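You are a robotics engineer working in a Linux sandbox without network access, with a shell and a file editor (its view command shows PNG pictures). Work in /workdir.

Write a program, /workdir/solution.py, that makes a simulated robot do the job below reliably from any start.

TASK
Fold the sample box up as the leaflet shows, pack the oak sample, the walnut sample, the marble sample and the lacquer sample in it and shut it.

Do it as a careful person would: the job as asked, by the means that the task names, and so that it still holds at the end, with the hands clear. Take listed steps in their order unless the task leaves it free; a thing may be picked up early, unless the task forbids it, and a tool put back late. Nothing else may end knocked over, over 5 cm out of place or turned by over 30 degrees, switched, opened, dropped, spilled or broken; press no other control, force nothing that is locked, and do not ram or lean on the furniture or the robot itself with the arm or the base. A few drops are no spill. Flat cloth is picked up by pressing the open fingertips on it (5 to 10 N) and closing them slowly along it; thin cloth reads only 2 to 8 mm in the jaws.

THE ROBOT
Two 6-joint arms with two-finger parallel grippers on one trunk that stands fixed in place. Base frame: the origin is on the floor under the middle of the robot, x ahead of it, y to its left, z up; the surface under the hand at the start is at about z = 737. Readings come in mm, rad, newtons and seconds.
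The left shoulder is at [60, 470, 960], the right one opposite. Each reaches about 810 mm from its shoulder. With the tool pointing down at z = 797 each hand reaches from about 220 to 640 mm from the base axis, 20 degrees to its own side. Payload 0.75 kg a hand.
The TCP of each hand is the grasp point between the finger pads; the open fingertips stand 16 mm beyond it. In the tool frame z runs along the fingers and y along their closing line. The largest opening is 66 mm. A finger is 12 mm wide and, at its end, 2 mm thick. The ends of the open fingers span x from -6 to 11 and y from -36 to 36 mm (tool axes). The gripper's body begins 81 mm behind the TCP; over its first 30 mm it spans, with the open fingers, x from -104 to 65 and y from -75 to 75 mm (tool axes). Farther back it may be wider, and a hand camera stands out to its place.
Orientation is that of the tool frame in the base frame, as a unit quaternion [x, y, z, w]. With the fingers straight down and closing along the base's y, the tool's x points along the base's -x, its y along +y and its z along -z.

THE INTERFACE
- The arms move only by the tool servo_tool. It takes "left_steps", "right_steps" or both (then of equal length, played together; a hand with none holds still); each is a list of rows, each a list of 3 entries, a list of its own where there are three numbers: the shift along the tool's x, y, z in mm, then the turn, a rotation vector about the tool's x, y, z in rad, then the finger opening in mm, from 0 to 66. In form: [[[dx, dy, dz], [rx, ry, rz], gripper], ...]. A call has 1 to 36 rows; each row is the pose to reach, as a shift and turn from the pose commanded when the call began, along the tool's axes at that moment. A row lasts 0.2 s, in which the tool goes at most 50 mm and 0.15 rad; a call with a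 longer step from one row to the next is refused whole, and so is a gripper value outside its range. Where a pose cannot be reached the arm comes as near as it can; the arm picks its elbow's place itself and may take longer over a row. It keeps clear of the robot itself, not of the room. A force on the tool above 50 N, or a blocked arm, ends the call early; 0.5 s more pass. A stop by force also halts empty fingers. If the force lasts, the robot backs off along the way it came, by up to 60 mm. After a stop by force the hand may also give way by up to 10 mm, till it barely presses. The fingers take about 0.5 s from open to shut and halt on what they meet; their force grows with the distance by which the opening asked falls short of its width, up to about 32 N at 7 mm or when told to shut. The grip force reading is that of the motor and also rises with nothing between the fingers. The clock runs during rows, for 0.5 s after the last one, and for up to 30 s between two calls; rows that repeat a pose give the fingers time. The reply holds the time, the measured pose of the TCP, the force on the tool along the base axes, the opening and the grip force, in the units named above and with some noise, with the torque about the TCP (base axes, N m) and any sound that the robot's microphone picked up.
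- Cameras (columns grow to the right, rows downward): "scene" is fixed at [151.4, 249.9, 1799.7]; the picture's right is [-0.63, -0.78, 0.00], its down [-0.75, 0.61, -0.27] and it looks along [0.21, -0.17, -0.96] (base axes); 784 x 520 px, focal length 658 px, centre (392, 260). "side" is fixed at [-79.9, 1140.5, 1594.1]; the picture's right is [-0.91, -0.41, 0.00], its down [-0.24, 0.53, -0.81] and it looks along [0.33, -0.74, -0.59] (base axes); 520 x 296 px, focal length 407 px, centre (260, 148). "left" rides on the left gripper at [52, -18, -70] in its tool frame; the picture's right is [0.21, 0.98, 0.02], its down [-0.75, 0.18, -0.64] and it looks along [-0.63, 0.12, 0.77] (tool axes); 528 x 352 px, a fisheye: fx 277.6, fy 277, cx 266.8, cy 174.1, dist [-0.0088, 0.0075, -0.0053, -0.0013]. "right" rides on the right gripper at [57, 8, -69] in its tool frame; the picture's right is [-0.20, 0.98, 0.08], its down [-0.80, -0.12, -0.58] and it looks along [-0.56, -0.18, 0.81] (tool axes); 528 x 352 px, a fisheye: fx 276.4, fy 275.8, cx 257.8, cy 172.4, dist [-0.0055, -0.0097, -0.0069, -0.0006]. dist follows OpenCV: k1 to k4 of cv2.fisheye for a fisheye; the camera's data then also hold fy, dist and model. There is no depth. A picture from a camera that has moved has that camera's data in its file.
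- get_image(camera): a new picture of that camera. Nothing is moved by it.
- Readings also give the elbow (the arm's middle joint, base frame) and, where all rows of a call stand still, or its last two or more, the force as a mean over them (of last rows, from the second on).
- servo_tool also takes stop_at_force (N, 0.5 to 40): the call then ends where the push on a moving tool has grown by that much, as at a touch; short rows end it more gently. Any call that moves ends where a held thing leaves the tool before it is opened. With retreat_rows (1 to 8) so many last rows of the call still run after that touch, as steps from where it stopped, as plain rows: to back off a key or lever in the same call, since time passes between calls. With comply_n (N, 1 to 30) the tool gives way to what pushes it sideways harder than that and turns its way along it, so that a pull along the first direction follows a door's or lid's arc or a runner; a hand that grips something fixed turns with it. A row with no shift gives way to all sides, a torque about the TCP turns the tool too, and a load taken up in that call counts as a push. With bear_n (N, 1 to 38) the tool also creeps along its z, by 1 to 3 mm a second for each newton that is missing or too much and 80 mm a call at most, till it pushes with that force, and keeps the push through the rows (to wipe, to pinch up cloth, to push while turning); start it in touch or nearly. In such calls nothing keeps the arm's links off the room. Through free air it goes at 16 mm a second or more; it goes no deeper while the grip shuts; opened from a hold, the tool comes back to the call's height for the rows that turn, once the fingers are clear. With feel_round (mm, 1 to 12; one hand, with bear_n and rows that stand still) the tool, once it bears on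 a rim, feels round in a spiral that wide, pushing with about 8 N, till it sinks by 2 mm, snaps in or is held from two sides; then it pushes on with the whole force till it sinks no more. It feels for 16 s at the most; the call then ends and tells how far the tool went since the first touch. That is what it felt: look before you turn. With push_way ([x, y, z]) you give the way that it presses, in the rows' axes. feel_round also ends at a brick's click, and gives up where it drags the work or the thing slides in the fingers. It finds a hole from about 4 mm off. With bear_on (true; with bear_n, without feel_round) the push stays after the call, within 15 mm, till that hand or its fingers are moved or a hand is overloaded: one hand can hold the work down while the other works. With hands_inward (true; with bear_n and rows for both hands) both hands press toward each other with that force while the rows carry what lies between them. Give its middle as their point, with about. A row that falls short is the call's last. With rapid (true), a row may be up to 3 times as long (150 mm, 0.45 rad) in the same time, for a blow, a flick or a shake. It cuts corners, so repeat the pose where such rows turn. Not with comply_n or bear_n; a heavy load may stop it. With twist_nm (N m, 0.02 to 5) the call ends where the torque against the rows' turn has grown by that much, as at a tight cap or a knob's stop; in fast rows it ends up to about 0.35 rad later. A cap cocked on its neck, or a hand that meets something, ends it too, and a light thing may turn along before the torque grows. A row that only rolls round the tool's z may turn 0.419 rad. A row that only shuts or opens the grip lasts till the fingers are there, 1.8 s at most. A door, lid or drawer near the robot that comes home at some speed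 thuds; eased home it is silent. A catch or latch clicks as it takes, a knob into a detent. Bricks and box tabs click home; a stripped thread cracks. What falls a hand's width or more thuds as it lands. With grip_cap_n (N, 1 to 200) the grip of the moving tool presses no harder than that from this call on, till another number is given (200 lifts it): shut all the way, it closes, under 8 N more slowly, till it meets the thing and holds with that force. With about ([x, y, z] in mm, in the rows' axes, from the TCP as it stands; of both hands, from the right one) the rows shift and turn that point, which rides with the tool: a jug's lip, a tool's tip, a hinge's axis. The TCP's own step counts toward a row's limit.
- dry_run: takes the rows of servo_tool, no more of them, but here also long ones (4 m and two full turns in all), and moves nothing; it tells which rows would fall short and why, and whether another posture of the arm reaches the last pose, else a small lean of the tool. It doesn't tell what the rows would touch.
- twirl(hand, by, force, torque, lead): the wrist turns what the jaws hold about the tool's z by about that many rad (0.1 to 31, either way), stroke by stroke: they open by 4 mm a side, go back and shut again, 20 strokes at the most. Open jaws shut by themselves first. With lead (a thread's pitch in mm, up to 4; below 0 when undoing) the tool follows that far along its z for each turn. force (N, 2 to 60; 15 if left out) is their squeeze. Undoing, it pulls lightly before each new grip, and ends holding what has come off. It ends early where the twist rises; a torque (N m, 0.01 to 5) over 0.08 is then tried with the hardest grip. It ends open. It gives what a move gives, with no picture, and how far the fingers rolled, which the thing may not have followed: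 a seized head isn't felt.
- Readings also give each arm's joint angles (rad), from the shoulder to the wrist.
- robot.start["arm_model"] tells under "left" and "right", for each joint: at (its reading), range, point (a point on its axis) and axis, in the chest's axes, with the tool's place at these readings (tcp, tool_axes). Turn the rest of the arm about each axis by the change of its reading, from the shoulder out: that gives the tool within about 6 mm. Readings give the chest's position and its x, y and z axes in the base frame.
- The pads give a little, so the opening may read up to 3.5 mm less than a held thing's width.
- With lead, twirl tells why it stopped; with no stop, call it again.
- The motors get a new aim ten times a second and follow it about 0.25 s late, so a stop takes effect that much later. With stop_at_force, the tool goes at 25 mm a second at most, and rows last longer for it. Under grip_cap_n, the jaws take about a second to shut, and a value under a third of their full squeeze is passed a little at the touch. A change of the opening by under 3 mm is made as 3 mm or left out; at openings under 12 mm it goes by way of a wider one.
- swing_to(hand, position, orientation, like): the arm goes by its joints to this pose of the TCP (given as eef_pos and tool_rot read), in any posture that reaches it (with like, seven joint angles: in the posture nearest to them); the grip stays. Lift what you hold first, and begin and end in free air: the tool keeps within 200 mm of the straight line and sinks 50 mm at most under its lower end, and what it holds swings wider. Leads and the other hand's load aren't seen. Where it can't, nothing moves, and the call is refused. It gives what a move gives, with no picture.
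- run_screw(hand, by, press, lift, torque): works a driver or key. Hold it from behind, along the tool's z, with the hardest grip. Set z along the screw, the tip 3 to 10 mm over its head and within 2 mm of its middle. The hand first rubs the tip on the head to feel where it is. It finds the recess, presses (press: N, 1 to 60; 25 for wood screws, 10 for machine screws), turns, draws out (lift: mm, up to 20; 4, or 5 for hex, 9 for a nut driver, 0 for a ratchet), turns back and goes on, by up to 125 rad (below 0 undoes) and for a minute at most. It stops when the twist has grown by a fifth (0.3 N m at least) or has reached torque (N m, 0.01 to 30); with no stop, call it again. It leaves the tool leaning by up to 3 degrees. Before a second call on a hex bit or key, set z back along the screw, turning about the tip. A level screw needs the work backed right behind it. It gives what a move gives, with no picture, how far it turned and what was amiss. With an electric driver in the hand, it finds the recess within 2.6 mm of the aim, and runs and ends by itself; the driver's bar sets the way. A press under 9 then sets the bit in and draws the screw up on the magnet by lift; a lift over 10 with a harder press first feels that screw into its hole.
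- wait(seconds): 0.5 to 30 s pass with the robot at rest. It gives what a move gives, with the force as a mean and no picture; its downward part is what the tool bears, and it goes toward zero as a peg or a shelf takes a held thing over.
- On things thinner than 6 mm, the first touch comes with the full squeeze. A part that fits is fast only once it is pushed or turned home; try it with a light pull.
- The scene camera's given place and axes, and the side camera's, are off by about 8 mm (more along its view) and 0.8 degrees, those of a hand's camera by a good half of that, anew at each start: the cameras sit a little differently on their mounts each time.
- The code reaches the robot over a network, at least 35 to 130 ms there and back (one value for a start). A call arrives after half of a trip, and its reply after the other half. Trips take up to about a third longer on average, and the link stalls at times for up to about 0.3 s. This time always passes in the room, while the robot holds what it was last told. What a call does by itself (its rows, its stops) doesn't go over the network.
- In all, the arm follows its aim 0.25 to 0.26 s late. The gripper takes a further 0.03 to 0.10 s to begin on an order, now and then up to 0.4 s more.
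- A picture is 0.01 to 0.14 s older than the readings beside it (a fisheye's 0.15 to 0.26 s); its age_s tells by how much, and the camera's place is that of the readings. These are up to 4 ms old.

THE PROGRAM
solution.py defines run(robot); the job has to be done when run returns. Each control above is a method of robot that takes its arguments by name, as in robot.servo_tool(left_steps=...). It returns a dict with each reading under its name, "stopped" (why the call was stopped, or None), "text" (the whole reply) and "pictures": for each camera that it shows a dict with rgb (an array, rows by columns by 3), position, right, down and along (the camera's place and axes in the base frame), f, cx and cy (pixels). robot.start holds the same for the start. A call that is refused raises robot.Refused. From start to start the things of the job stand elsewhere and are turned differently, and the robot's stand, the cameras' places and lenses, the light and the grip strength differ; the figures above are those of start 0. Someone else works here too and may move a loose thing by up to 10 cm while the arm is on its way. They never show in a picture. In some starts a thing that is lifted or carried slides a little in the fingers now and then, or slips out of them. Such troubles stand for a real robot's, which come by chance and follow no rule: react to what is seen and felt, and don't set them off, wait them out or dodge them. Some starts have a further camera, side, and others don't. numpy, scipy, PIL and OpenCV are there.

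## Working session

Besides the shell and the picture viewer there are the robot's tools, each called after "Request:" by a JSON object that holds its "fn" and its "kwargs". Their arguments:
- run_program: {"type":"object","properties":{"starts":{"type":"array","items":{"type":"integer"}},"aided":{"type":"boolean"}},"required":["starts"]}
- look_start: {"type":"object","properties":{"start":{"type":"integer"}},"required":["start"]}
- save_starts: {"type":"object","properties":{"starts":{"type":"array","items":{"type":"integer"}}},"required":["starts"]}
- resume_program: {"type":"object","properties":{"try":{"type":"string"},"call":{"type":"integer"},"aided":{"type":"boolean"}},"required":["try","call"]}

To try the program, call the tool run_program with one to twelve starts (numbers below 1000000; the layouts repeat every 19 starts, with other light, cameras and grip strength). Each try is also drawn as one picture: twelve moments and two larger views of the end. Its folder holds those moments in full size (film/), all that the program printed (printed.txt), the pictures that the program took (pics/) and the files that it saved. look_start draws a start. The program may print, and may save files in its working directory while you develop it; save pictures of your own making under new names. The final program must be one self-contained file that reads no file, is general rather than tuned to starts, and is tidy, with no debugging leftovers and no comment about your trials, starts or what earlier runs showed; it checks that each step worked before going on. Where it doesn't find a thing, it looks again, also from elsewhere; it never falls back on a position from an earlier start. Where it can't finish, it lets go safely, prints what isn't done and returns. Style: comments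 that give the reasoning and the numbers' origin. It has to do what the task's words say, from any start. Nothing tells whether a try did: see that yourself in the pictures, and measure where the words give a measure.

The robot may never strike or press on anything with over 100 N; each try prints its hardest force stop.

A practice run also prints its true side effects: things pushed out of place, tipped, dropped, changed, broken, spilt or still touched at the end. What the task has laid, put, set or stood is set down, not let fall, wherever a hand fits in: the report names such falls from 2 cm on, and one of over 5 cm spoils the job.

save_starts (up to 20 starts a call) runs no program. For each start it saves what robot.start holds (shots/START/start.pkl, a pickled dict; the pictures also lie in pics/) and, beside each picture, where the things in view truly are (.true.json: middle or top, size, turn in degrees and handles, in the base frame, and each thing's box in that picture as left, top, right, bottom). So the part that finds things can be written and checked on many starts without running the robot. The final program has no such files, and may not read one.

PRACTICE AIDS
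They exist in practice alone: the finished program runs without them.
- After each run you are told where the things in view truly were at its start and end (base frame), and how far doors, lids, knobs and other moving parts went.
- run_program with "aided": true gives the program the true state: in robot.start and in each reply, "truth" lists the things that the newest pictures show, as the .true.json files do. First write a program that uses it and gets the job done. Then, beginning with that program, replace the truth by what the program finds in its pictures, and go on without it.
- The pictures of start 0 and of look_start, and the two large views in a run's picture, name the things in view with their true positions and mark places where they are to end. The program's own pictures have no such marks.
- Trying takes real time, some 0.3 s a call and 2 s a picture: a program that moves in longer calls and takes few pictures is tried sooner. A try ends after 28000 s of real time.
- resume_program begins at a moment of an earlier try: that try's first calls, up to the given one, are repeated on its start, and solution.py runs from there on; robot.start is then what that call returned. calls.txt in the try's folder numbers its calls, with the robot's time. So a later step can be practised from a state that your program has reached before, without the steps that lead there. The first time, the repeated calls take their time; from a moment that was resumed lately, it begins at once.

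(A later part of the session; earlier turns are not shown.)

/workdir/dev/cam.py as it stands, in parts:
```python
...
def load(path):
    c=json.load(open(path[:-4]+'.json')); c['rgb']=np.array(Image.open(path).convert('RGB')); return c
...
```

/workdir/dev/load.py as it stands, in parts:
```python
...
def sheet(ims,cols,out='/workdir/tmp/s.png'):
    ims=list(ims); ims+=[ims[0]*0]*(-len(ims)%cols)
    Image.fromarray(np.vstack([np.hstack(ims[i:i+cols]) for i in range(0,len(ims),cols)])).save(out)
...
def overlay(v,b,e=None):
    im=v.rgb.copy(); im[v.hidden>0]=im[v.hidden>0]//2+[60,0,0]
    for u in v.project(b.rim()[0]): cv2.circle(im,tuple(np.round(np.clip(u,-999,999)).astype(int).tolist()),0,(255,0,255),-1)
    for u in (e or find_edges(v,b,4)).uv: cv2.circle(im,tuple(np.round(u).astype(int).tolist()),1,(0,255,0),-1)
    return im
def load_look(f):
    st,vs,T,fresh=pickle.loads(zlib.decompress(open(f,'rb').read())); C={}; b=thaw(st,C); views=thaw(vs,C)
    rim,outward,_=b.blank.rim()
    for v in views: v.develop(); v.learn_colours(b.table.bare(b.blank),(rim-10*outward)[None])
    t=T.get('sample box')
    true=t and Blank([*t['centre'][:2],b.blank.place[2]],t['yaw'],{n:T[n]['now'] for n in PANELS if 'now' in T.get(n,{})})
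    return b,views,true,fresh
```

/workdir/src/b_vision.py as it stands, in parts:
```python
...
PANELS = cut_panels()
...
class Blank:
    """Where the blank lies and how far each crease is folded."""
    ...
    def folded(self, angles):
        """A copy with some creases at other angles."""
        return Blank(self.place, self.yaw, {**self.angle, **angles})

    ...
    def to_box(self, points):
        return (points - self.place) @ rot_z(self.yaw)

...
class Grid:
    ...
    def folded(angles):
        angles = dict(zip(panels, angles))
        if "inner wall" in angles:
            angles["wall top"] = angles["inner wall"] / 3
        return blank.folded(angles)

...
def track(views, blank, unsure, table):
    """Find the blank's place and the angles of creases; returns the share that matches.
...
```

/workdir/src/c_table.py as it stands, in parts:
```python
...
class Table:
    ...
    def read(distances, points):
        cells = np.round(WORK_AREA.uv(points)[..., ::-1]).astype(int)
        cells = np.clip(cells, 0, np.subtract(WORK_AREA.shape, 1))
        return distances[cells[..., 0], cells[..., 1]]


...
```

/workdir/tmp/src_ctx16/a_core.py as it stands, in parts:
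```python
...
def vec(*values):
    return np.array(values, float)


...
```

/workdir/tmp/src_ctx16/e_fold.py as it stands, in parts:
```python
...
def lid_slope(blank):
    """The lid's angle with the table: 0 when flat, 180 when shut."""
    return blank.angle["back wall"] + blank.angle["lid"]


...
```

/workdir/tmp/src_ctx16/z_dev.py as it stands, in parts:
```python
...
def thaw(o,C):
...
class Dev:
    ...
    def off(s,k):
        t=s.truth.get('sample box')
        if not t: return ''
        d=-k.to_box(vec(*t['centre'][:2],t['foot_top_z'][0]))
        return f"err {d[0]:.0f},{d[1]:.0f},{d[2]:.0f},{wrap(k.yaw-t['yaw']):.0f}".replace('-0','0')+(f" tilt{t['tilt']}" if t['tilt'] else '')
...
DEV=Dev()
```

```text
truly, parts that move: sample box left front ear turns from 90 (shut) to 0 (open) degrees: -0 at the start, -3.3 to 143.6 on the way, 89.6 at the end; sample box left side turns from 90 (shut) to 0 (open) degrees: 0 at the start, 0 to 136.1 on the way, 89.6 at the end; sample box front wall turns from 90 (shut) to 0 (open) degrees: -0 at the start, -0.1 to 90.7 on the way, 89.4 at the end; sample box wall top turns from 90 (shut) to 0 (open) degrees: -0 at the start, -0 to 94 on the way, 88.7 at the end; sample box inner wall turns from 90 (shut) to 0 (open) degrees: 0 at the start, -0.4 to 122.4 on the way, 90.5 at the end; sample box left back ear turns from 90 (shut) to 0 (open) degrees: 0 at the start, -3.3 to 153.3 on the way, 89.4 at the end; sample box back wall turns from 90 (shut) to 0 (open) degrees: -0 at the start, -1.5 to 90.6 on the way, 87.4 at the end; sample box right front ear turns from 90 (shut) to 0 (open) degrees: -0 at the start, -0.1 to 146.5 on the way, 89.6 at the end

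start 73: the program ran to its end; ended at 1321 s after 445 calls; force stops 0; side effects: none; picture: runs/125_start73/film.png
truly, at the start (base frame, mm): sample box middle [477.0, 244.0, 733.0], turned -3.0 degrees; oak sample middle [411.0, -27.0, 740.0], turned -142.0 degrees; sample box inside top [477.0, 246.0, 734.0], turned -3.0 degrees; walnut sample middle [282.0, -92.0, 740.0], turned 72.0 degrees; marble sample middle [298.0, 6.0, 740.0], turned -16.0 degrees; lacquer sample middle [535.0, -5.0, 740.0], turned 61.0 degrees; sample box left side middle [361.0, 249.0, 733.0], turned to 0.0 degrees (shut 90.0, open 0.0); sample box left front ear middle [356.0, 137.0, 733.0], turned to -0.0 degrees (shut 90.0, open 0.0); sample box front wall middle [472.0, 133.0, 733.0], turned to -0.0 degrees (shut 90.0, open 0.0); sample box left back ear middle [366.0, 359.0, 733.0], turned to 0.0 degrees (shut 90.0, open 0.0); sample box wall top middle [471.0, 106.0, 733.0], turned to -0.0 degrees (shut 90.0, open 0.0); sample box inner wall middle [469.0, 79.0, 733.0], turned to 0.0 degrees (shut 90.0, open 0.0); sample box back wall middle [482.0, 355.0, 733.0], turned to -0.0 degrees (shut 90.0, open 0.0); sample box right side middle [592.0, 239.0, 733.0], turned to 0.0 degrees (shut 90.0, open 0.0); sample box right front ear middle [587.0, 126.0, 733.0], turned to -0.0 degrees (shut 90.0, open 0.0); sample box left lid wing middle [381.0, 468.0, 733.0], turned to 0.0 degrees (shut 90.0, open 0.0)
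truly, at the end (base frame, mm): sample box middle [477.0, 244.0, 733.0], turned -3.0 degrees; oak sample middle [592.0, -146.0, 740.0], turned 120.0 degrees; sample box inside top [477.0, 246.0, 734.0], turned -3.0 degrees; walnut sample middle [542.0, -227.0, 740.0], turned 116.0 degrees; marble sample middle [218.0, -7.0, 740.0], turned -4.0 degrees; lacquer sample middle [630.0, -248.0, 740.0], turned -69.0 degrees; sample box left back ear middle [366.0, 359.0, 733.0], turned to 0.0 degrees (shut 90.0, open 0.0); sample box left lid wing middle [381.0, 468.0, 733.0], turned to 0.0 degrees (shut 90.0, open 0.0); sample box left side middle [361.0, 249.0, 733.0], turned to 0.0 degrees (shut 90.0, open 0.0); sample box back wall middle [482.0, 355.0, 733.0], turned to 0.0 degrees (shut 90.0, open 0.0); sample box lid middle [486.0, 460.0, 733.0], turned to -0.0 degrees (shut 90.0, open 0.0); sample box left front ear middle [356.0, 137.0, 733.0], turned to 0.0 degrees (shut 90.0, open 0.0); sample box lid flap middle [491.0, 561.0, 733.0], turned to -0.0 degrees (shut 90.0, open 0.0); sample box right back ear middle [597.0, 349.0, 733.0], turned to 0.0 degrees (shut 90.0, open 0.0); sample box front wall middle [472.0, 133.0, 733.0], turned to 0.0 degrees (shut 90.0, open 0.0); sample box right lid wing middle [592.0, 458.0, 733.0], turned to 0.0 degrees (shut 90.0, open 0.0)
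truly, parts that move: sample box left side turns from 90 (shut) to 0 (open) degrees: 0 at the start, 0 to 0 on the way, 0 at the end; sample box left front ear turns from 90 (shut) to 0 (open) degrees: -0 at the start, -0 to -0 on the way, 0 at the end; sample box front wall turns from 90 (shut) to 0 (open) degrees: -0 at the start, -0 to -0 on the way, 0 at the end; sample box left back ear turns from 90 (shut) to 0 (open) degrees: 0 at the start, 0 to 0 on the way, 0 at the end; sample box wall top turns from 90 (shut) to 0 (open) degrees: -0 at the start, -0 to -0 on the way, -0 at the end; sample box inner wall turns from 90 (shut) to 0 (open) degrees: 0 at the start, 0 to 0 on the way, -0 at the end; sample box back wall turns from 90 (shut) to 0 (open) degrees: -0 at the start, -0 to -0 on the way, 0 at the end; sample box right side turns from 90 (shut) to 0 (open) degrees: 0 at the start, 0 to 0 on the way, 0 at the end
Could not calibrate the hands: no hand can carry the marble sample.

start 74: the program ran to its end; ended at 1999 s after 907 calls; force stops 0; side effects: none; picture: runs/125_start74/film.png
truly, at the start (base frame, mm): sample box middle [377.0, 114.0, 732.0], turned 15.0 degrees; oak sample middle [571.0, -119.0, 740.0], turned 102.0 degrees; sample box inside top [377.0, 116.0, 734.0], turned 15.0 degrees; walnut sample middle [369.0, -152.0, 740.0], turned 68.0 degrees; marble sample middle [468.0, -107.0, 740.0], turned -100.0 degrees; lacquer sample middle [302.0, -263.0, 740.0], turned -154.0 degrees; sample box left side middle [266.0, 84.0, 732.0], turned to 0.0 degrees (shut 90.0, open 0.0); sample box back wall middle [349.0, 221.0, 732.0], turned to -0.0 degrees (shut 90.0, open 0.0); sample box left back ear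 middle [237.0, 191.0, 732.0], turned to 0.0 degrees (shut 90.0, open 0.0); sample box left front ear middle [295.0, -24.0, 732.0], turned to -0.0 degrees (shut 90.0, open 0.0); sample box front wall middle [406.0, 7.0, 732.0], turned to -0.0 degrees (shut 90.0, open 0.0); sample box inner wall middle [420.0, -45.0, 732.0], turned to 0.0 degrees (shut 90.0, open 0.0); sample box right side middle [489.0, 144.0, 732.0], turned to 0.0 degrees (shut 90.0, open 0.0); sample box wall top middle [413.0, -19.0, 732.0], turned to -0.0 degrees (shut 90.0, open 0.0); sample box right back ear middle [460.0, 251.0, 732.0], turned to 0.0 degrees (shut 90.0, open 0.0); sample box lid middle [321.0, 323.0, 732.0], turned to 0.0 degrees (shut 90.0, open 0.0)
truly, at the end (base frame, mm): sample box middle [394.0, -34.0, 732.0], turned 1.0 degrees; oak sample middle [428.0, 4.0, 743.0], turned -178.0 degrees; sample box inside top [394.0, -32.0, 734.0], turned 1.0 degrees; walnut sample middle [361.0, 5.0, 743.0], turned -178.0 degrees; marble sample middle [428.0, -66.0, 743.0], turned 2.0 degrees; sample box wall top middle [395.0, -117.0, 780.0], turned to 93.2 degrees (shut 90.0, open 0.0); sample box left front ear middle [332.0, -118.0, 757.0], turned to 89.6 degrees (shut 90.0, open 0.0); sample box front wall middle [395.0, -121.0, 756.0], turned to 89.4 degrees (shut 90.0, open 0.0); sample box inner wall middle [395.0, -114.0, 756.0], turned to 86.0 degrees (shut 90.0, open 0.0); sample box lid flap middle [395.0, -109.0, 761.0], turned to 86.9 degrees (shut 90.0, open 0.0); sample box right front ear middle [457.0, -116.0, 757.0], turned to 89.6 degrees (shut 90.0, open 0.0); sample box left back ear middle [328.0, 49.0, 756.0], turned to 89.4 degrees (shut 90.0, open 0.0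); sample box left side middle [302.0, -35.0, 756.0], turned to 89.6 degrees (shut 90.0, open 0.0); sample box left lid wing middle [308.0, -31.0, 762.0], turned to 93.2 degrees (shut 90.0, open 0.0); sample box back wall middle [392.0, 54.0, 756.0], turned to 87.4 degrees (shut 90.0, open 0.0); sample box lid middle [394.0, -27.0, 780.0], turned to 92.6 degrees (shut 90.0, open 0.0)
truly, parts that move: sample box left side turns from 90 (shut) to 0 (open) degrees: 0 at the start, 0 to 129 on the way, 89.6 at the end; sample box back wall turns from 90 (shut) to 0 (open) degrees: -0 at the start, -0.2 to 90.6 on the way, 87.4 at the end; sample box left back ear turns from 90 (shut) to 0 (open) degrees: 0 at the start, 0 to 155.1 on the way, 89.4 at the end; sample box left front ear turns from 90 (shut) to 0 (open) degrees: -0 at the start, -0.2 to 144.5 on the way, 89.6 at the end; sample box front wall turns from 90 (shut) to 0 (open) degrees: -0 at the start, -0.1 to 90.6 on the way, 89.4 at the end; sample box inner wall turns from 90 (shut) to 0 (open) degrees: 0 at the start, -1.6 to 109.5 on the way, 86 at the end; sample box right side turns from 90 (shut) to 0 (open) degrees: 0 at the start, 0 to 134.2 on the way, 89.6 at the end; sample box wall top turns from 90 (shut) to 0 (open) degrees: -0 at the start, -0 to 94 on the way, 93.2 at the end

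start 75: the program ran to its end; ended at 1777 s after 762 calls; force stops 0; side effects: none; picture: runs/125_start75/film.png
truly, at the start (base frame, mm): sample box middle [333.0, 52.0, 734.0], turned -7.0 degrees; oak sample middle [384.0, -182.0, 743.0], turned -89.0 degrees; sample box inside top [333.0, 54.0, 736.0], turned -7.0 degrees; walnut sample middle [506.0, -234.0, 743.0], turned 175.0 degrees; marble sample middle [266.0, -312.0, 743.0], turned -133.0 degrees; lacquer sample middle [491.0, -394.0, 743.0], turned -43.0 degrees; sample box right side middle [448.0, 39.0, 734.0], turned to 0.0 degrees (shut 90.0, open 0.0); sample box front wall middle [320.0, -58.0, 734.0], turned to -0.0 degrees (shut 90.0, open 0.0); sample box wall top middle [317.0, -85.0, 734.0], turned to -0.0 degrees (shut 90.0, open 0.0); sample box back wall middle [346.0, 162.0, 734.0], turned to -0.0 degrees (shut 90.0, open 0.0); sample box right front ear middle [435.0, -73.0, 734.0], turned to -0.0 degrees (shut 90.0, open 0.0); sample box left side middle [218.0, 66.0, 734.0], turned to 0.0 degrees (shut 90.0, open 0.0); sample box inner wall middle [314.0, -112.0, 734.0], turned to 0.0 degrees (shut 90.0, open 0.0); sample box right back ear middle [461.0, 148.0, 734.0], turned to 0.0 degrees (shut 90.0, open 0.0); sample box left front ear middle [205.0, -46.0, 734.0], turned to -0.0 degrees (shut 90.0, open 0.0); sample box left back ear middle [231.0, 175.0, 734.0], turned to 0.0 degrees (shut 90.0, open 0.0)
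truly, at the end (base frame, mm): sample box middle [399.0, -38.0, 734.0], turned 0.0 degrees; oak sample middle [432.0, 0.0, 746.0], turned 0.0 degrees; sample box inside top [399.0, -36.0, 736.0], turned 0.0 degrees; walnut sample middle [369.0, -2.0, 746.0], turned 180.0 degrees; marble sample middle [434.0, -69.0, 746.0], turned 180.0 degrees; lacquer sample middle [366.0, -76.0, 746.0], turned 1.0 degrees; sample box wall top middle [399.0, -121.0, 783.0], turned to 89.2 degrees (shut 90.0, open 0.0); sample box left front ear middle [337.0, -121.0, 759.0], turned to 89.6 degrees (shut 90.0, open 0.0); sample box front wall middle [399.0, -125.0, 759.0], turned to 89.4 degrees (shut 90.0, open 0.0); sample box inner wall middle [399.0, -118.0, 759.0], turned to 89.9 degrees (shut 90.0, open 0.0); sample box lid flap middle [399.0, -113.0, 762.0], turned to 86.8 degrees (shut 90.0, open 0.0); sample box right front ear middle [462.0, -121.0, 759.0], turned to 89.6 degrees (shut 90.0, open 0.0); sample box left back ear middle [334.0, 45.0, 759.0], turned to 89.4 degrees (shut 90.0, open 0.0); sample box left side middle [307.0, -38.0, 759.0], turned to 89.6 degrees (shut 90.0, open 0.0); sample box left lid wing middle [313.0, -34.0, 764.0], turned to 92.6 degrees (shut 90.0, open 0.0); sample box back wall middle [398.0, 50.0, 759.0], turned to 87.4 degrees (shut 90.0, open 0.0)
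truly, parts that move: sample box right side turns from 90 (shut) to 0 (open) degrees: 0 at the start, 0 to 134.5 on the way, 89.6 at the end; sample box front wall turns from 90 (shut) to 0 (open) degrees: -0 at the start, -0.1 to 90.6 on the way, 89.4 at the end; sample box wall top turns from 90 (shut) to 0 (open) degrees: -0 at the start, -0 to 93.9 on the way, 89.2 at the end; sample box back wall turns from 90 (shut) to 0 (open) degrees: -0 at the start, -2.1 to 90.7 on the way, 87.4 at the end; sample box right front ear turns from 90 (shut) to 0 (open) degrees: -0 at the start, -1.5 to 145.6 on the way, 89.6 at the end; sample box left side turns from 90 (shut) to 0 (open) degrees: 0 at the start, 0 to 136.5 on the way, 89.6 at the end; sample box inner wall turns from 90 (shut) to 0 (open) degrees: 0 at the start, -0.3 to 124.7 on the way, 89.9 at the end; sample box right back ear turns from 90 (shut) to 0 (open) degrees: 0 at the start, -0.8 to 159.4 on the way, 89.4 at the end
```

```bash
cd /workdir && sed -n '/===== 18/,$p' runs/125_start58/log.txt | cut -c1-200; echo; sed -n '/^def shut_lid/,$p' src/e_fold.py
```

```text
#824 ===== 18 shut the box t=1922
#824 held swing the lid over (48, 1) 38 ((0, -83, 51), 0, 50, 1, 66.0) 21 20 False
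#832   look 0.94 [411. -44.] -1 err 1,3,-1,0 
#838   over lag 3,1,3 push 0,0,0 w65.8 F12 err 1,3,-1,0 BW=91 L=58
#846   look 0.94 [410. -48.] -2 err 0,2,-1,0 
#846 plan tuck the flap in right (20, -1) 23 21
#846 plan back the box left (45, 1) 17 17
#851   low lag -2,2,0 push 0,0,0 w66.0 F5 err 0,2,-1,0 L=66
#859   stop lag 1,0,2 push 0,0,-12 w66.0 F26 err 0,2,-1,0 
#862   bent lag 0,-1,1 push 2,3,-5 w24.8 F9 err -1,2,-1,-1 BW=85 L=73 FL=103 RBE=89 LBE=89
#863   in lag 1,-1,-4 push 2,3,-5 w28.0 F8 err -1,2,-1,-1 L=85 FL=98
#866   flush lag 0,0,6 push 0,0,-12 w30.2 F25 err -1,2,-1,-1 BW=87 L=89 FL=89
#874   look 0.95 [411. -48.] -1 err 0,2,-1,0 

def shut_lid(bench):
    """Leaflet, step 8: bring the lid over, tuck the flap in and press the lid flush."""
    blank, rig = bench.blank, bench.rig
    if lid_slope(blank) < 168:
        swing_lid_over(bench)
        DEV.mark(bench, len(STEPS) - 1, "swung")  # DEV
        tuck_flap(bench)
    else:
        press_lid(bench)
    bench.look(rig.right, -40, 50, spread=125, height=160)  # from low down, a raised lid sticks out
    if lid_slope(blank) < 176:
        raise Setback("the lid is not flush")


def swing_lid_over(bench):
    """Two left fingertips push the lid over from behind, and keep it ajar."""
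    blank, rig, arm = bench.blank, bench.rig, bench.rig.left

    def make(last_lean, flip):
        return [blank.touch(lid_point(lid_at(blank, slope), 95), 0, np.interp(slope, [40, AJAR], [62, last_lean]), 0, flip)
                for slope in np.linspace(min(lid_slope(blank), AJAR) - 10, AJAR, 12)]

    if bench.setbacks:  # a tuck that failed may have bent the flap back
        bench.expect({"back wall": blank.angle["back wall"], "lid": blank.angle["lid"], "flap": 66})
        bench.look(arm, *look_at_lid(blank))
    swept = np.vstack([lid_at(blank, slope).balls() for slope in (120, 135, AJAR)])
    swept = swept[swept[:, 2] > blank.place[2] + 80]
    ways = [way._replace(balls=np.vstack([way.balls, swept]))
            for way in rig.ways(arm, make, product((48, 58), FLIPS))]
    way = bench.held("swing the lid over", ways, [WALL_TOP], look_at_lid(blank))
    bench.reach(way, -70 * way.poses[0].R[:, 2])
    bench.expect({"back wall": 88, "lid": AJAR - 90})
    rig.move(arm, way.poses[1:], step=10, touching=True)
    DEV.state(bench, "over", arm)  # DEV
    bench.leave(bench.holder, -50 * bench.holder.goal.R[:, 2])
    bench.release()
    bench.look(rig.right, -70, 70)
    if lid_slope(blank) < AJAR - 9:
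        raise Setback("a wing has caught on a side wall")


def tuck_flap(bench):
    """One right fingertip takes the lid over, the other bends the flap in behind the front wall.

    The flap has to be past 96 degrees to get in. It then springs back against the wall,
    which holds the lid shut.
    """
    blank, rig, arm, stop = bench.blank, bench.rig, bench.rig.right, bench.rig.left

    def make(lean, flip):
        def on_lid(slope, tilt):
            return blank.touch(lid_point(lid_at(blank, slope), 140), -90, lean, tilt, flip, OPEN, -1)

        def on_both(slope, flap):
            box = lid_at(blank, slope, flap)
            return straddle(blank, lid_point(box, 140), lid_point(box, 23, "flap"), lean, flip)

        # The jaws close well above the flap, or its edge could catch on the outer pad.
        above = min(blank.angle["flap"], 66) - 22
        return [on_lid(AJAR - 7, -18), on_lid(158, -18), on_lid(158, 22 - above / 2),
                *[on_both(158, flap) for flap in np.linspace(above, 118, 4)], on_both(165, 118), on_both(171, 112),
                *pressing(blank, lean, flip)]

    def behind(lean, flip):
        return [blank.touch(vec(0, y, z), 0, lean, 0, flip) for y, z in ((112, 6), (97, 3), (97, 0))]

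    way = rig.best(rig.ways(arm, make, product(LEANS, FLIPS), lambda lean, flip: 0.4 * abs(lean)), "tuck the flap in")
    backing = rig.best(rig.ways(stop, behind, product((45, 55), FLIPS), lambda lean, flip: 0.1 * lean), "back the box")
    bench.reach(way, -30 * way.poses[0].R[:, 2])
    bench.expect({"back wall": 90, "lid": 68})
    rig.move(arm, way.poses[1:2], step=6, touching=True, grip_cap_n=200)
    DEV.state(bench, "low", arm)  # DEV
    # The tuck pushes the box backward, so the left fingertips go and stand behind it.
    bench.leave(stop, -70 * stop.goal.R[:, 2])
    bench.reach(backing, -70 * backing.poses[0].R[:, 2])
    rig.move(stop, backing.poses[1:2], step=5, touching=True)
    stop.push = -12 * UP
    rig.move(stop, backing.poses[2:])
    DEV.state(bench, "stop", stop)  # DEV
    arm.push = 5 * level(blank.yaw + 90) - 2 * UP
    rig.move(arm, way.poses[2:7], step=4, turn=0.06, dwell=2)
    rig.insist(arm)
    DEV.state(bench, "bent", arm)  # DEV
    if arm.width > arm.goal.width + 11:
        raise Setback("the flap was not bent in")
    rig.move(arm, way.poses[7:9], step=4)
    DEV.state(bench, "in", arm)  # DEV
    press_flush(bench, way)
    bench.leave(stop, -70 * stop.goal.R[:, 2])
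    bench.rest(stop)


def pressing(blank, lean, flip):
    """One fingertip on the lid and one on the front wall, since the lid has no stop of its own."""
    return [straddle(blank, vec(0, -53, lid), vec(0, -83, wall), lean, flip) for lid, wall in ((64, 56), (51, 51))]


def press_lid(bench):
    """Press down a lid that has crept up with its flap still in."""
    way = bench.alone("press the lid", bench.rig.ways(
        bench.rig.right, lambda lean, flip: pressing(bench.blank, lean, flip), product(LEANS, FLIPS),
        lambda lean, flip: 0.4 * abs(lean)))
    bench.rig.travel(way.arm, shifted(way.poses[0], UP * 45), way.q, bench.things())
    press_flush(bench, way)


def press_flush(bench, way):
    rig, arm = bench.rig, way.arm
    arm.push = -4 * UP
    rig.move(arm, way.poses[-2:], step=4)
    rig.insist(arm, UP)
    DEV.state(bench, "flush", arm)  # DEV
    rig.wait(SET_TIME)
    bench.blank.angle.update({"back wall": 88, "lid": 92, "flap": 88})
    bench.unsure = {"back wall": 92, "lid": 96}  # they can only have sprung back
    bench.leave(arm, UP * 50)
```

```bash
cd /workdir && for d in runs/12[25]_start*; do echo $d $(grep -E "plan tuck" $d/log.txt | cut -d' ' -f7-9) $(grep -E "  flush " $d/log.txt | cut -c1-110); done; sed -n '/^def straddle/,/^def /p;/^def lid_slope/,/^def shut_lid/p' src/e_fold.py; sed -n '/def insist/,/def [a-z]*(self/p' src/a_core.py
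```

```text
runs/122_start41 right (10, -1) #789 flush lag -1,-1,-1 push 0,0,-6 w28.7 F16 err -2,3,-1,-1 BW=87 L=92 FL=87
runs/122_start42 right (10, -1) #836 flush lag -1,-1,-2 push 0,0,-3 w31.2 F16 err -1,-1,2,0 BW=87 L=93 FL=87
runs/122_start44 right (20, -1) #853 flush lag -1,-1,-1 push 0,0,-6 w31.5 F15 err 2,2,-1,-1 BW=87 L=92 FL=87 #870 flush lag -1,-2,-4 push 0,0,1 w31.0 F5 err 1,-5,-2,0 L=95 FL=85
runs/122_start45
runs/122_start47 right (20, -1) #736 flush lag -1,-1,-2 push 0,0,-4 w31.3 F18 err -1,3,-2,-1 BW=87 L=93 FL=87
runs/122_start48 right (10, -1) #790 flush lag -2,-1,-1 push 0,0,-6 w31.5 F16 err 0,1,-2,0 BW=87 L=93 FL=87
runs/122_start50 right (0, -1) #883 flush lag -1,0,-2 push 0,0,-4 w31.4 F7 err -4,-5,-2,0 BW=87 L=93 FL=87
runs/122_start51 right (20, -1) #802 flush lag 0,-2,-2 push 0,0,-3 w31.2 F6 err 3,4,0,0 BW=87 L=93 FL=87
runs/125_start57 right (20, -1) #794 flush lag 1,-1,-1 push 0,0,-2 w31.4 F14 err 3,0,1,-1 BW=87 L=93 FL=87
runs/125_start58 right (20, -1) #866 flush lag 0,0,6 push 0,0,-12 w30.2 F25 err -1,2,-1,-1 BW=87 L=89 FL=89
runs/125_start59 right (20, -1) #764 flush lag -1,-1,-2 push 0,0,0 w30.6 F14 err -3,-3,1,0 BW=87 L=93 FL=87
runs/125_start62
runs/125_start64 right (20, -1) #831 flush lag 1,0,-3 push 0,0,0 w31.5 F6 err -7,-1,-1,0 BW=87 L=93 FL=86
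runs/125_start65 right (20, -1) #824 flush lag 2,0,-1 push 0,0,-2 w29.4 F19 err -3,1,-1,-1 BW=87 L=93 FL=87
runs/125_start68 right (10, -1) #773 flush lag 0,0,-2 push 0,0,-2 w31.2 F16 err 0,5,0,-1 BW=87 L=93 FL=87
runs/125_start71 right (20, -1) #711 flush lag 1,0,-1 push 0,0,-1 w31.3 F17 err 0,-1,0,-1 BW=87 L=93 FL=87
runs/125_start72 right (10, -1) #730 flush lag 0,-1,-1 push 0,0,-4 w31.5 F14 err -4,-4,1,0 BW=87 L=93 FL=87
runs/125_start73
runs/125_start74 right (20, -1) #898 flush lag 0,0,-2 push 0,0,-1 w31.3 F15 err -2,-5,-2,-2 BW=87 L=93 FL=87
runs/125_start75 right (20, -1) #753 flush lag 0,-2,-2 push 0,0,-1 w29.1 F13 err -4,4,0,0 BW=87 L=93 FL=87
def straddle(blank, rear, front, lean, flip):
    """The pose with one fingertip on each of two points in the box's middle plane."""
    tilt = bearing((front - rear)[1:] * [-1, 1])
    return blank.touch(rear, -90, lean, tilt, flip, norm(front - rear), -1)


def fold_front(bench):
def lid_slope(blank):
    """The lid's angle with the table: 0 when flat, 180 when shut."""
    return blank.angle["back wall"] + blank.angle["lid"]


def lid_point(blank, along, panel="lid"):
    """The point of the box frame on the outside of lid or flap, `along` from its crease."""
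    R, shift = blank.frames()[panel]
    return blank.to_box(R @ vec(0, PANELS[panel].crease + along, 0) + shift)


def look_at_lid(blank):
    return lid_point(blank, 110)[1:]


BOX_HOLDS = [*on_card(0, -25), WALL_TOP]


def raise_back_wall(bench):
    """Leaflet, step 6: lift the lid by its flap; the back wall's crease, being farthest, yields.

    The right hand holds the front wall. It first tips the box by that, which lifts the
    flap far enough off the table for the left jaws to get round it.
    """
    blank, rig, arm, holder = bench.blank, bench.rig, bench.rig.left, bench.rig.right

    def hold(lean, flip):
        pose = blank.touch(vec(0, -83.3, 20), -90, lean, 0, flip, 30)
        return [pose, swung(opened(pose, 6.5), blank.to_base((0, -88, 0)), tipped(blank.yaw - 90, 6))]

    def make(lean, flip):
        def at(wall, lid, slope, width=7):
            angles = {"back wall": wall, "lid": lid, "flap": slope - wall - lid}
            return blank.folded(angles).pinch("flap", (0, 316), 90, lean, flip, width)

        # The hand clears the table at 45 degrees and stays within reach up to 75.
        start = max(blank.angle["back wall"], 0) + 5
        first = at(start, 0, 45, OPEN)
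        return [shifted(first, level(blank.yaw + 90) * 55), first,
                *[at(start + (90 - start) * part, 6 * part, 45 + 30 * part) for part in np.linspace(0, 1, 10)],
                at(72, 3, 66), at(56, 2, 56), at(42, 2, 48), at(42, 2, 48, 50)]

    if blank.angle["back wall"] < 28:
        options = list(product((0, 15, -15, 30, -30), FLIPS))
        grip = bench.alone("hold the front wall", rig.ways(holder, hold, options, lambda lean, flip: abs(lean)))
        bench.reach(grip, UP * 50)
        way = rig.best(rig.ways(arm, make, options, lambda lean, flip: 0.3 * abs(lean)), "raise the back wall")
        bench.reach(way, UP * 40)
        bench.expect({"back wall": 38, "lid": 3, "flap": 3})
        rig.move(holder, [opened(holder.goal, 6.5)], dwell=3, touching=True, grip_cap_n=200)
        rig.move(holder, grip.poses[1:], turn=0.03, dwell=2)
        DEV.state(bench, f"tipped {DEV.truth.get('flap', {}).get('centre')}", holder)  # DEV
        rig.move(arm, way.poses[1:2], step=8, dwell=1)
        DEV.state(bench, "round", arm)  # DEV
        rig.move(arm, way.poses[2:3], step=2, dwell=3, touching=True, grip_cap_n=200)
        DEV.state(bench, "grip", arm)  # DEV
        holder.push = -8 * UP
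        rig.move(holder, [opened(grip.poses[0], 6.5)], turn=0.03)
        rig.move(arm, way.poses[3:-4], step=12, touching=True)
        DEV.state(bench, "over", arm)  # DEV
        rig.wait(SET_TIME)
        rig.move(arm, way.poses[-4:], step=12, dwell=3, touching=True)
        bench.leave(arm, -45 * arm.goal.R[:, 2])
        holder.push = np.zeros(3)
        rig.move(holder, grip.poses[:1], dwell=2, touching=True)
        bench.leave(holder, UP * 50)
        bench.look(arm, *look_at_lid(blank))
    check(bench, "back wall", 28, 100)


def fold_in_jaws(bench, panel, point, rest, least, lid_to=None):
    """Leaflet, step 7: grip a wing or the flap of the raised lid and turn it with the hand.

    The lid would dodge a push, but not a twist. It may be led to the slope `lid_to`
    meanwhile, to keep the hand within reach.
    """
    blank, rig, arm = bench.blank, bench.rig, bench.rig.left
    over = overbend(bench, panel, rest)

    def make(first_lean, last_lean, flip):
        start, wall = blank.angle[panel], blank.angle["back wall"]
        low = wall if lid_to is None else min(wall, lid_to - blank.angle["lid"])

        def at(angle, wall, width=0):
            lean = np.interp(angle, [80, 160], [first_lean, last_lean])
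            return blank.folded({panel: angle, "back wall": wall}).pinch(panel, point, 90, lean, flip, width)

        end = min(wall, low + 12)
        return [at(start, wall, 50),
                *[at(start + (over - start) * part, wall + (low - wall) * part) for part in np.linspace(0, 1, 9)],
                at((over + rest) / 2, low), at(rest, end), at(rest, end, 30)]

    if blank.angle[panel] < least:
        # A hand that leans away from a wing's crease has more room between wing and lid.
        ways = rig.ways(arm, make, product(range(-18, 19, 9), range(-45, 46, 9), FLIPS),
                        lambda first, last, flip: 0.2 * abs(first) + 1.2 * abs(last + 36 * np.sign(point[0])))
        way = bench.held(f"fold the {panel}", ways, BOX_HOLDS, look_at_lid(blank))
        bench.reach(way, -(360 - point[1]) * way.poses[0].R[:, 2])
        bench.expect({**{name: blank.angle[name] for name in ("back wall", "lid", "flap")}, panel: rest})
        rig.move(arm, way.poses[1:2], dwell=4, touching=True, grip_cap_n=200)
        DEV.state(bench, "grip", arm)  # DEV
        rig.move(arm, way.poses[2:-3], step=8, touching=True)
        DEV.state(bench, "over", arm)  # DEV
        rig.wait(SET_TIME)
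        rig.move(arm, way.poses[-3:], step=8, dwell=3, touching=True)
        bench.leave(arm, -(360 - point[1]) * arm.goal.R[:, 2])
        bench.look(arm, *look_at_lid(blank))
    check(bench, panel, least, 110)


def lid_at(blank, slope, flap=None):
    """The box with its lid at a slope; the back wall gives way first, up to upright."""
    wall = min(slope - max(blank.angle["lid"], 6), 90)
    return blank.folded({"back wall": wall, "lid": slope - wall, "flap": flap or blank.angle["flap"]})


AJAR = 150  # the lid's slope at which the wings are in and the flap is well above the wall


def shut_lid(bench):
    def insist(self, arm, along=None):
        """Against springy card the arm gives by about 2 mm a newton: push to make that up.

        With `along`, only what is missing in that direction counts.
        """
        for _ in range(2):
            short = arm.goal.p - arm.pose.p
            if along is not None:
                short = along * (along @ short)
            if norm(short) > 1.2:
                arm.push = arm.push + np.clip(0.7 * short, -4, 4)
                self.move(arm, [arm.goal])

    def bear_down(self, arm, force):
        """Press hard, going by the force reading, since that stops a call at 50 N."""
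        for _ in range(4):
            arm.push = arm.push - UP * np.clip(0.8 * (force - arm.force), -5, 18)
            self.move(arm, [arm.goal])

    def pin_command(self, arm):
        """Rows count from the last command, which only swing_to sets outright."""
        if not arm.command_known:
            arm.trim[:] = 0
            command = arm.command_for(arm.goal_q)
            p, R = arm.tcp(command)
            try:
                self.call("swing_to", hand=arm.name, position=p.tolist(),
                          orientation=Rotation.from_matrix(R).as_quat().tolist(),
                          like=np.insert(command, 2, 0).tolist())
            except Setback:
                return  # refused this near the other arm, so the estimate has to do for one more move
            arm.command, arm.command_known = command, True

    def room(self, balls):
```

```bash
cd /workdir && ls runs/125_start58/look_08* runs/125_start57/look_08* runs/125_start57/look_079*; cat > tmp/t1.py <<'E'
exec(open('/workdir/dev/load.py').read())
ims=[]
for d in('125_start58','125_start57'):
    f=sorted(glob.glob(f'runs/{d}/look_*.pkz'))[-1]
    b,views,true,fresh=load_look(f)
    k=b.blank.folded({}); s=track(views,k,b.unsure,b.table); print(d,s,b.unsure,{n:round(k.angle[n],1) for n in('back wall','lid','flap')},{n:true.angle[n] for n in('back wall','lid','flap')},lid_slope(k),lid_slope(true))
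    ims+=[overlay(v,k) for v in views]
sheet(ims,2)
E
python3 tmp/t1.py
```

```text
runs/125_start57/look_0802.pkz
runs/125_start58/look_0832.pkz
runs/125_start58/look_0846.pkz
runs/125_start58/look_0874.pkz
125_start58 0.9507246376811594 {'back wall': 92, 'lid': 96} {'back wall': np.float64(87.0), 'lid': np.float64(89.6), 'flap': np.float64(88.0)} {'back wall': 87.1, 'lid': 89.2, 'flap': 89.4} 176.6365675580517 176.3
125_start57 0.9211956521739131 {'back wall': 92, 'lid': 96} {'back wall': np.float64(86.1), 'lid': np.float64(93.1), 'flap': np.float64(88.0)} {'back wall': 87.4, 'lid': 92.7, 'flap': 86.9} 179.24133435326706 180.10000000000002ls: cannot access 'runs/125_start57/look_079*': No such file or directory
```

View /workdir/tmp/s.png

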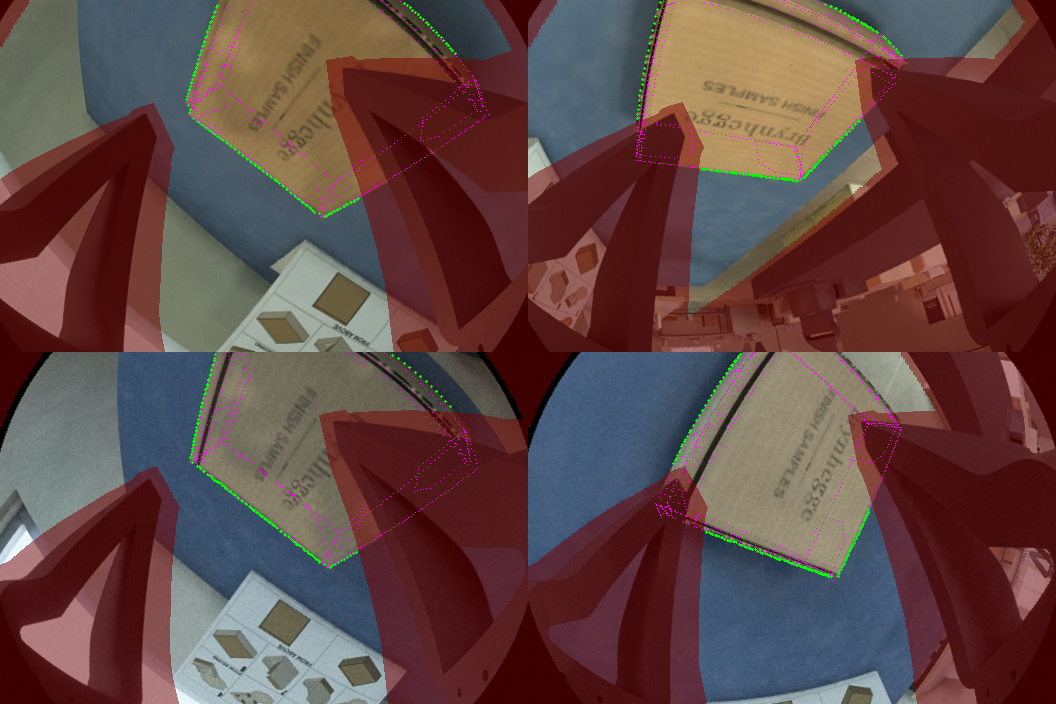

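```bash
cd /workdir && sed -n '/===== 17/,/===== 18/p' runs/125_start58/log.txt | cut -c1-160; cat > dev/slots.py <<'E'
exec(open('/workdir/dev/load.py').read())
for f in sorted(glob.glob('runs/1[1-9][0-9]_start*/state_18.pkz')):
    if int(f.split('/')[1].split('_')[0])<int(sys.argv[1]): continue
    st,i,n,T=pickle.loads(zlib.decompress(open(f,'rb').read())); b=thaw(st,{})
    t=T['sample box']; true=Blank([*t['centre'][:2],b.blank.place[2]],t['yaw'])
    out=[]
    for k,s in b.packed.items():
        u=T[k+' sample']; e=b.blank.to_box(s.p); tr=true.to_box(vec(*u['centre'])); out.append(f"{e[0]:.0f}/{tr[0]:.0f},{e[1]:.0f}/{tr[1]:.0f}")
    print(f.split('/')[1],' '.join(out),'size',u['size'],s.size[1].round(),'box',DEV.__class__.off(type('x',(),dict(truth=T)),b.blank),'ears',T['left back ear']['now'],T['right back ear']['now'])
print(PANELS['right back ear'],PANELS['flap'],PANELS['right wing'])
E
python3 dev/slots.py 117
```

```text
#804 ===== 17 pack the lacquer sample t=1881
#806   sample lacquer [ 225. -258.] moved 3 0.86 err [1. 0.] -1
#806 plan carry the lacquer sample right (-12, 0, -1, 0) 8 8
#811   sample lacquer [ 217.5 -253.5] moved 9 0.69 err [-6.5  4.5] -1
#814   down lag 2,1,3 push 0,0,-7 w66.0 F26 err 2,4,-1,0 
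#816   gripped lag 0,-1,0 push 0,0,0 w51.2 F6 err 2,4,-1,0 
#820   put lag -1,0,1 push 0,0,0 w51.2 F6 err 2,4,-1,0 
#822   sample lacquer [378.9 -76.5] moved 0 0.86 err [0.9 9.5] -2
#824   sample lacquer [378.9 -84. ] moved 8 0.9 err [0.9 2. ] -1
#824 ===== 18 shut the box t=1922
117_start0 32/33,37/38 -33/-32,38/40 31/32,-35/-34 -33/-33,-36/-34 size [51.0, 66.0, 17.0] 64.0 box err 6,0,1,0 ears 91.6 91.5
117_start11 33/34,38/42 -31/-30,38/39 31/34,-39/-38 -34/-32,-36/-35 size [46.0, 59.0, 18.0] 60.0 box err -1,5,0,1 ears 92.5 94.2
117_start12 33/37,43/48 -32/-30,46/48 33/35,-41/-38 -32/-31,-39/-36 size [46.0, 59.0, 18.0] 60.0 box err 0,-2,-3,0 ears 91.9 94.2
117_start16 33/33,40/40 -32/-33,39/40 36/35,-37/-38 -32/-32,-30/-32 size [45.0, 58.0, 17.0] 56.0 box err -1,-4,0,0 ears 91.1 92.2
117_start17 33/36,36/41 -33/-31,38/43 30/32,-36/-33 -33/-31,-35/-31 size [50.0, 64.0, 18.0] 64.0 box err 0,-1,-1,-1 ears 90.8 93.3
117_start5 33/35,38/42 -33/-31,38/40 30/32,-39/-38 -35/-31,-37/-34 size [45.0, 58.0, 17.0] 56.0 box err 0,5,0,1 ears 92.9 93.5
118_start23 35/34,38/37 -32/-33,39/35 32/29,-39/-41 -34/-36,-36/-37 size [47.0, 60.0, 18.0] 60.0 box err -3,-2,1,-1 ears 92.1 93.9
118_start24 32/35,42/47 -33/-31,36/40 28/34,-29/-27 -35/-31,-39/-37 size [45.0, 58.0, 17.0] 56.0 box err 3,2,0,0 ears 91.8 93.2
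118_start25 29/36,32/39 -33/-26,33/41 33/41,-36/-30 -33/-26,-36/-31 size [49.0, 64.0, 18.0] 64.0 box err 9,4,0,0 ears 92.1 93.0
118_start26 35/34,37/37 -34/-34,37/41 33/31,-40/-40 -32/-33,-36/-34 size [50.0, 65.0, 18.0] 64.0 box err -8,2,1,-1 ears 92.4 90.9
118_start28 33/34,38/39 -34/-33,37/36 33/36,-36/-36 -34/-32,-38/-38 size [46.0, 59.0, 17.0] 60.0 box err 2,1,-3,0 ears 91.6 93.2
118_start31 31/35,36/40 -33/-28,43/47 35/39,-41/-38 -36/-30,-40/-38 size [46.0, 59.0, 18.0] 60.0 box err 2,-1,-1,-1 ears 92.6 94.3
118_start32 33/33,37/38 -33/-34,36/35 34/34,-34/-34 -33/-32,-37/-38 size [46.0, 59.0, 18.0] 60.0 box err 2,1,0,0 ears 91.5 92.0
118_start37 33/35,38/38 -32/-30,34/35 32/33,-33/-33 -34/-33,-36/-36 size [46.0, 59.0, 19.0] 60.0 box err -1,3,-3,0 ears 91.6 92.7
120_start31 31/35,36/40 -33/-28,43/47 35/39,-41/-38 -36/-30,-40/-38 size [46.0, 59.0, 18.0] 60.0 box err 2,-1,-1,-1 ears 92.6 94.3
122_start41 32/33,39/42 -32/-30,34/36 32/32,-36/-33 -36/-35,-42/-39 size [46.0, 59.0, 19.0] 60.0 box err -1,5,-1,0 ears 92.8 93.6
122_start42 33/33,36/37 -34/-33,37/38 32/32,-36/-35 -33/-31,-35/-33 size [47.0, 60.0, 18.0] 60.0 box err 0,1,2,0 ears 92.0 93.4
122_start44 30/33,38/44 -32/-30,37/40 33/35,-32/-30 -35/-33,-35/-33 size [49.0, 64.0, 18.0] 64.0 box err 4,0,-1,-1 ears 91.0 93.0
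122_start47 37/35,40/39 -35/-34,37/34 37/39,-36/-37 -33/-32,-35/-36 size [46.0, 59.0, 17.0] 60.0 box err 0,0,-2,0 ears 89.6 93.3
122_start48 37/35,40/43 -33/-35,33/36 35/31,-39/-35 -33/-36,-36/-32 size [48.0, 61.0, 17.0] 60.0 box err -4,3,-2,-1 ears 92.5 93.3
122_start50 37/38,42/44 -29/-28,48/47 29/33,-38/-36 -33/-31,-36/-37 size [46.0, 59.0, 18.0] 60.0 box err 1,-4,-2,0 ears 92.5 94.1
122_start51 33/36,37/42 -33/-31,36/41 34/35,-36/-31 -32/-30,-36/-30 size [46.0, 59.0, 18.0] 60.0 box err 5,7,0,0 ears 92.5 92.9
125_start57 32/34,35/41 -33/-32,36/42 34/37,-33/-28 -36/-33,-33/-28 size [51.0, 66.0, 17.0] 64.0 box err 7,2,1,0 ears 91.7 92.8
125_start58 32/35,34/37 -35/-32,41/42 35/37,-37/-35 -33/-31,-43/-42 size [52.0, 67.0, 17.0] 64.0 box err 2,4,-1,0 ears 91.5 92.3
125_start59 33/35,36/36 -32/-31,34/37 33/34,-33/-33 -33/-32,-36/-35 size [48.0, 62.0, 18.0] 60.0 box err -2,1,1,1 ears 91.3 94.1
125_start64 33/36,40/45 -33/-31,37/41 35/38,-37/-32 -32/-28,-36/-33 size [50.0, 65.0, 18.0] 64.0 box err -4,5,-1,1 ears 91.0 93.5
125_start65 33/35,34/37 -35/-32,38/38 33/34,-36/-35 -36/-35,-36/-34 size [49.0, 63.0, 18.0] 60.0 box err -1,1,-1,-1 ears 92.4 91.7
125_start68 30/32,34/36 -36/-34,39/41 33/34,-35/-34 -33/-33,-37/-37 size [46.0, 59.0, 18.0] 60.0 box err -2,4,0,1 ears 92.4 94.5
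125_start71 32/33,37/40 -33/-33,37/37 33/35,-36/-33 -33/-31,-37/-36 size [50.0, 65.0, 19.0] 64.0 box err 3,-1,0,0 ears 92.2 92.3
125_start72 33/36,40/44 -33/-31,36/40 33/35,-36/-32 -35/-32,-37/-34 size [51.0, 65.0, 18.0] 64.0 box err 1,0,1,0 ears 91.3 94.0
125_start74 35/35,36/38 -31/-31,36/39 34/34,-34/-33 -31/-32,-39/-36 size [50.0, 64.0, 18.0] 64.0 box err -1,-2,-2,-1 ears 92.2 93.1
125_start75 32/32,35/38 -31/-31,34/35 34/36,-33/-31 -34/-32,-39/-39 size [46.0, 59.0, 19.0] 60.0 box err 0,3,0,1 ears 92.0 95.2
Panel(parent='right side', outward=90, crease=83, outline=[(93.5, 83), (137.5, 83), (137.5, 120), (127, 137.7), (93.5, 137.7)]) Panel(parent='lid', outward=90, crease=297, outline=[(82.3, 297), (70.5, 336.5), (-70.5, 336.5), (-82.3, 297)]) Panel(parent='lid', outward=0, crease=87, outline=[(87, 140), (97, 143), (106, 151), (115, 162), (127, 182), (127, 275), (87, 290)])
```

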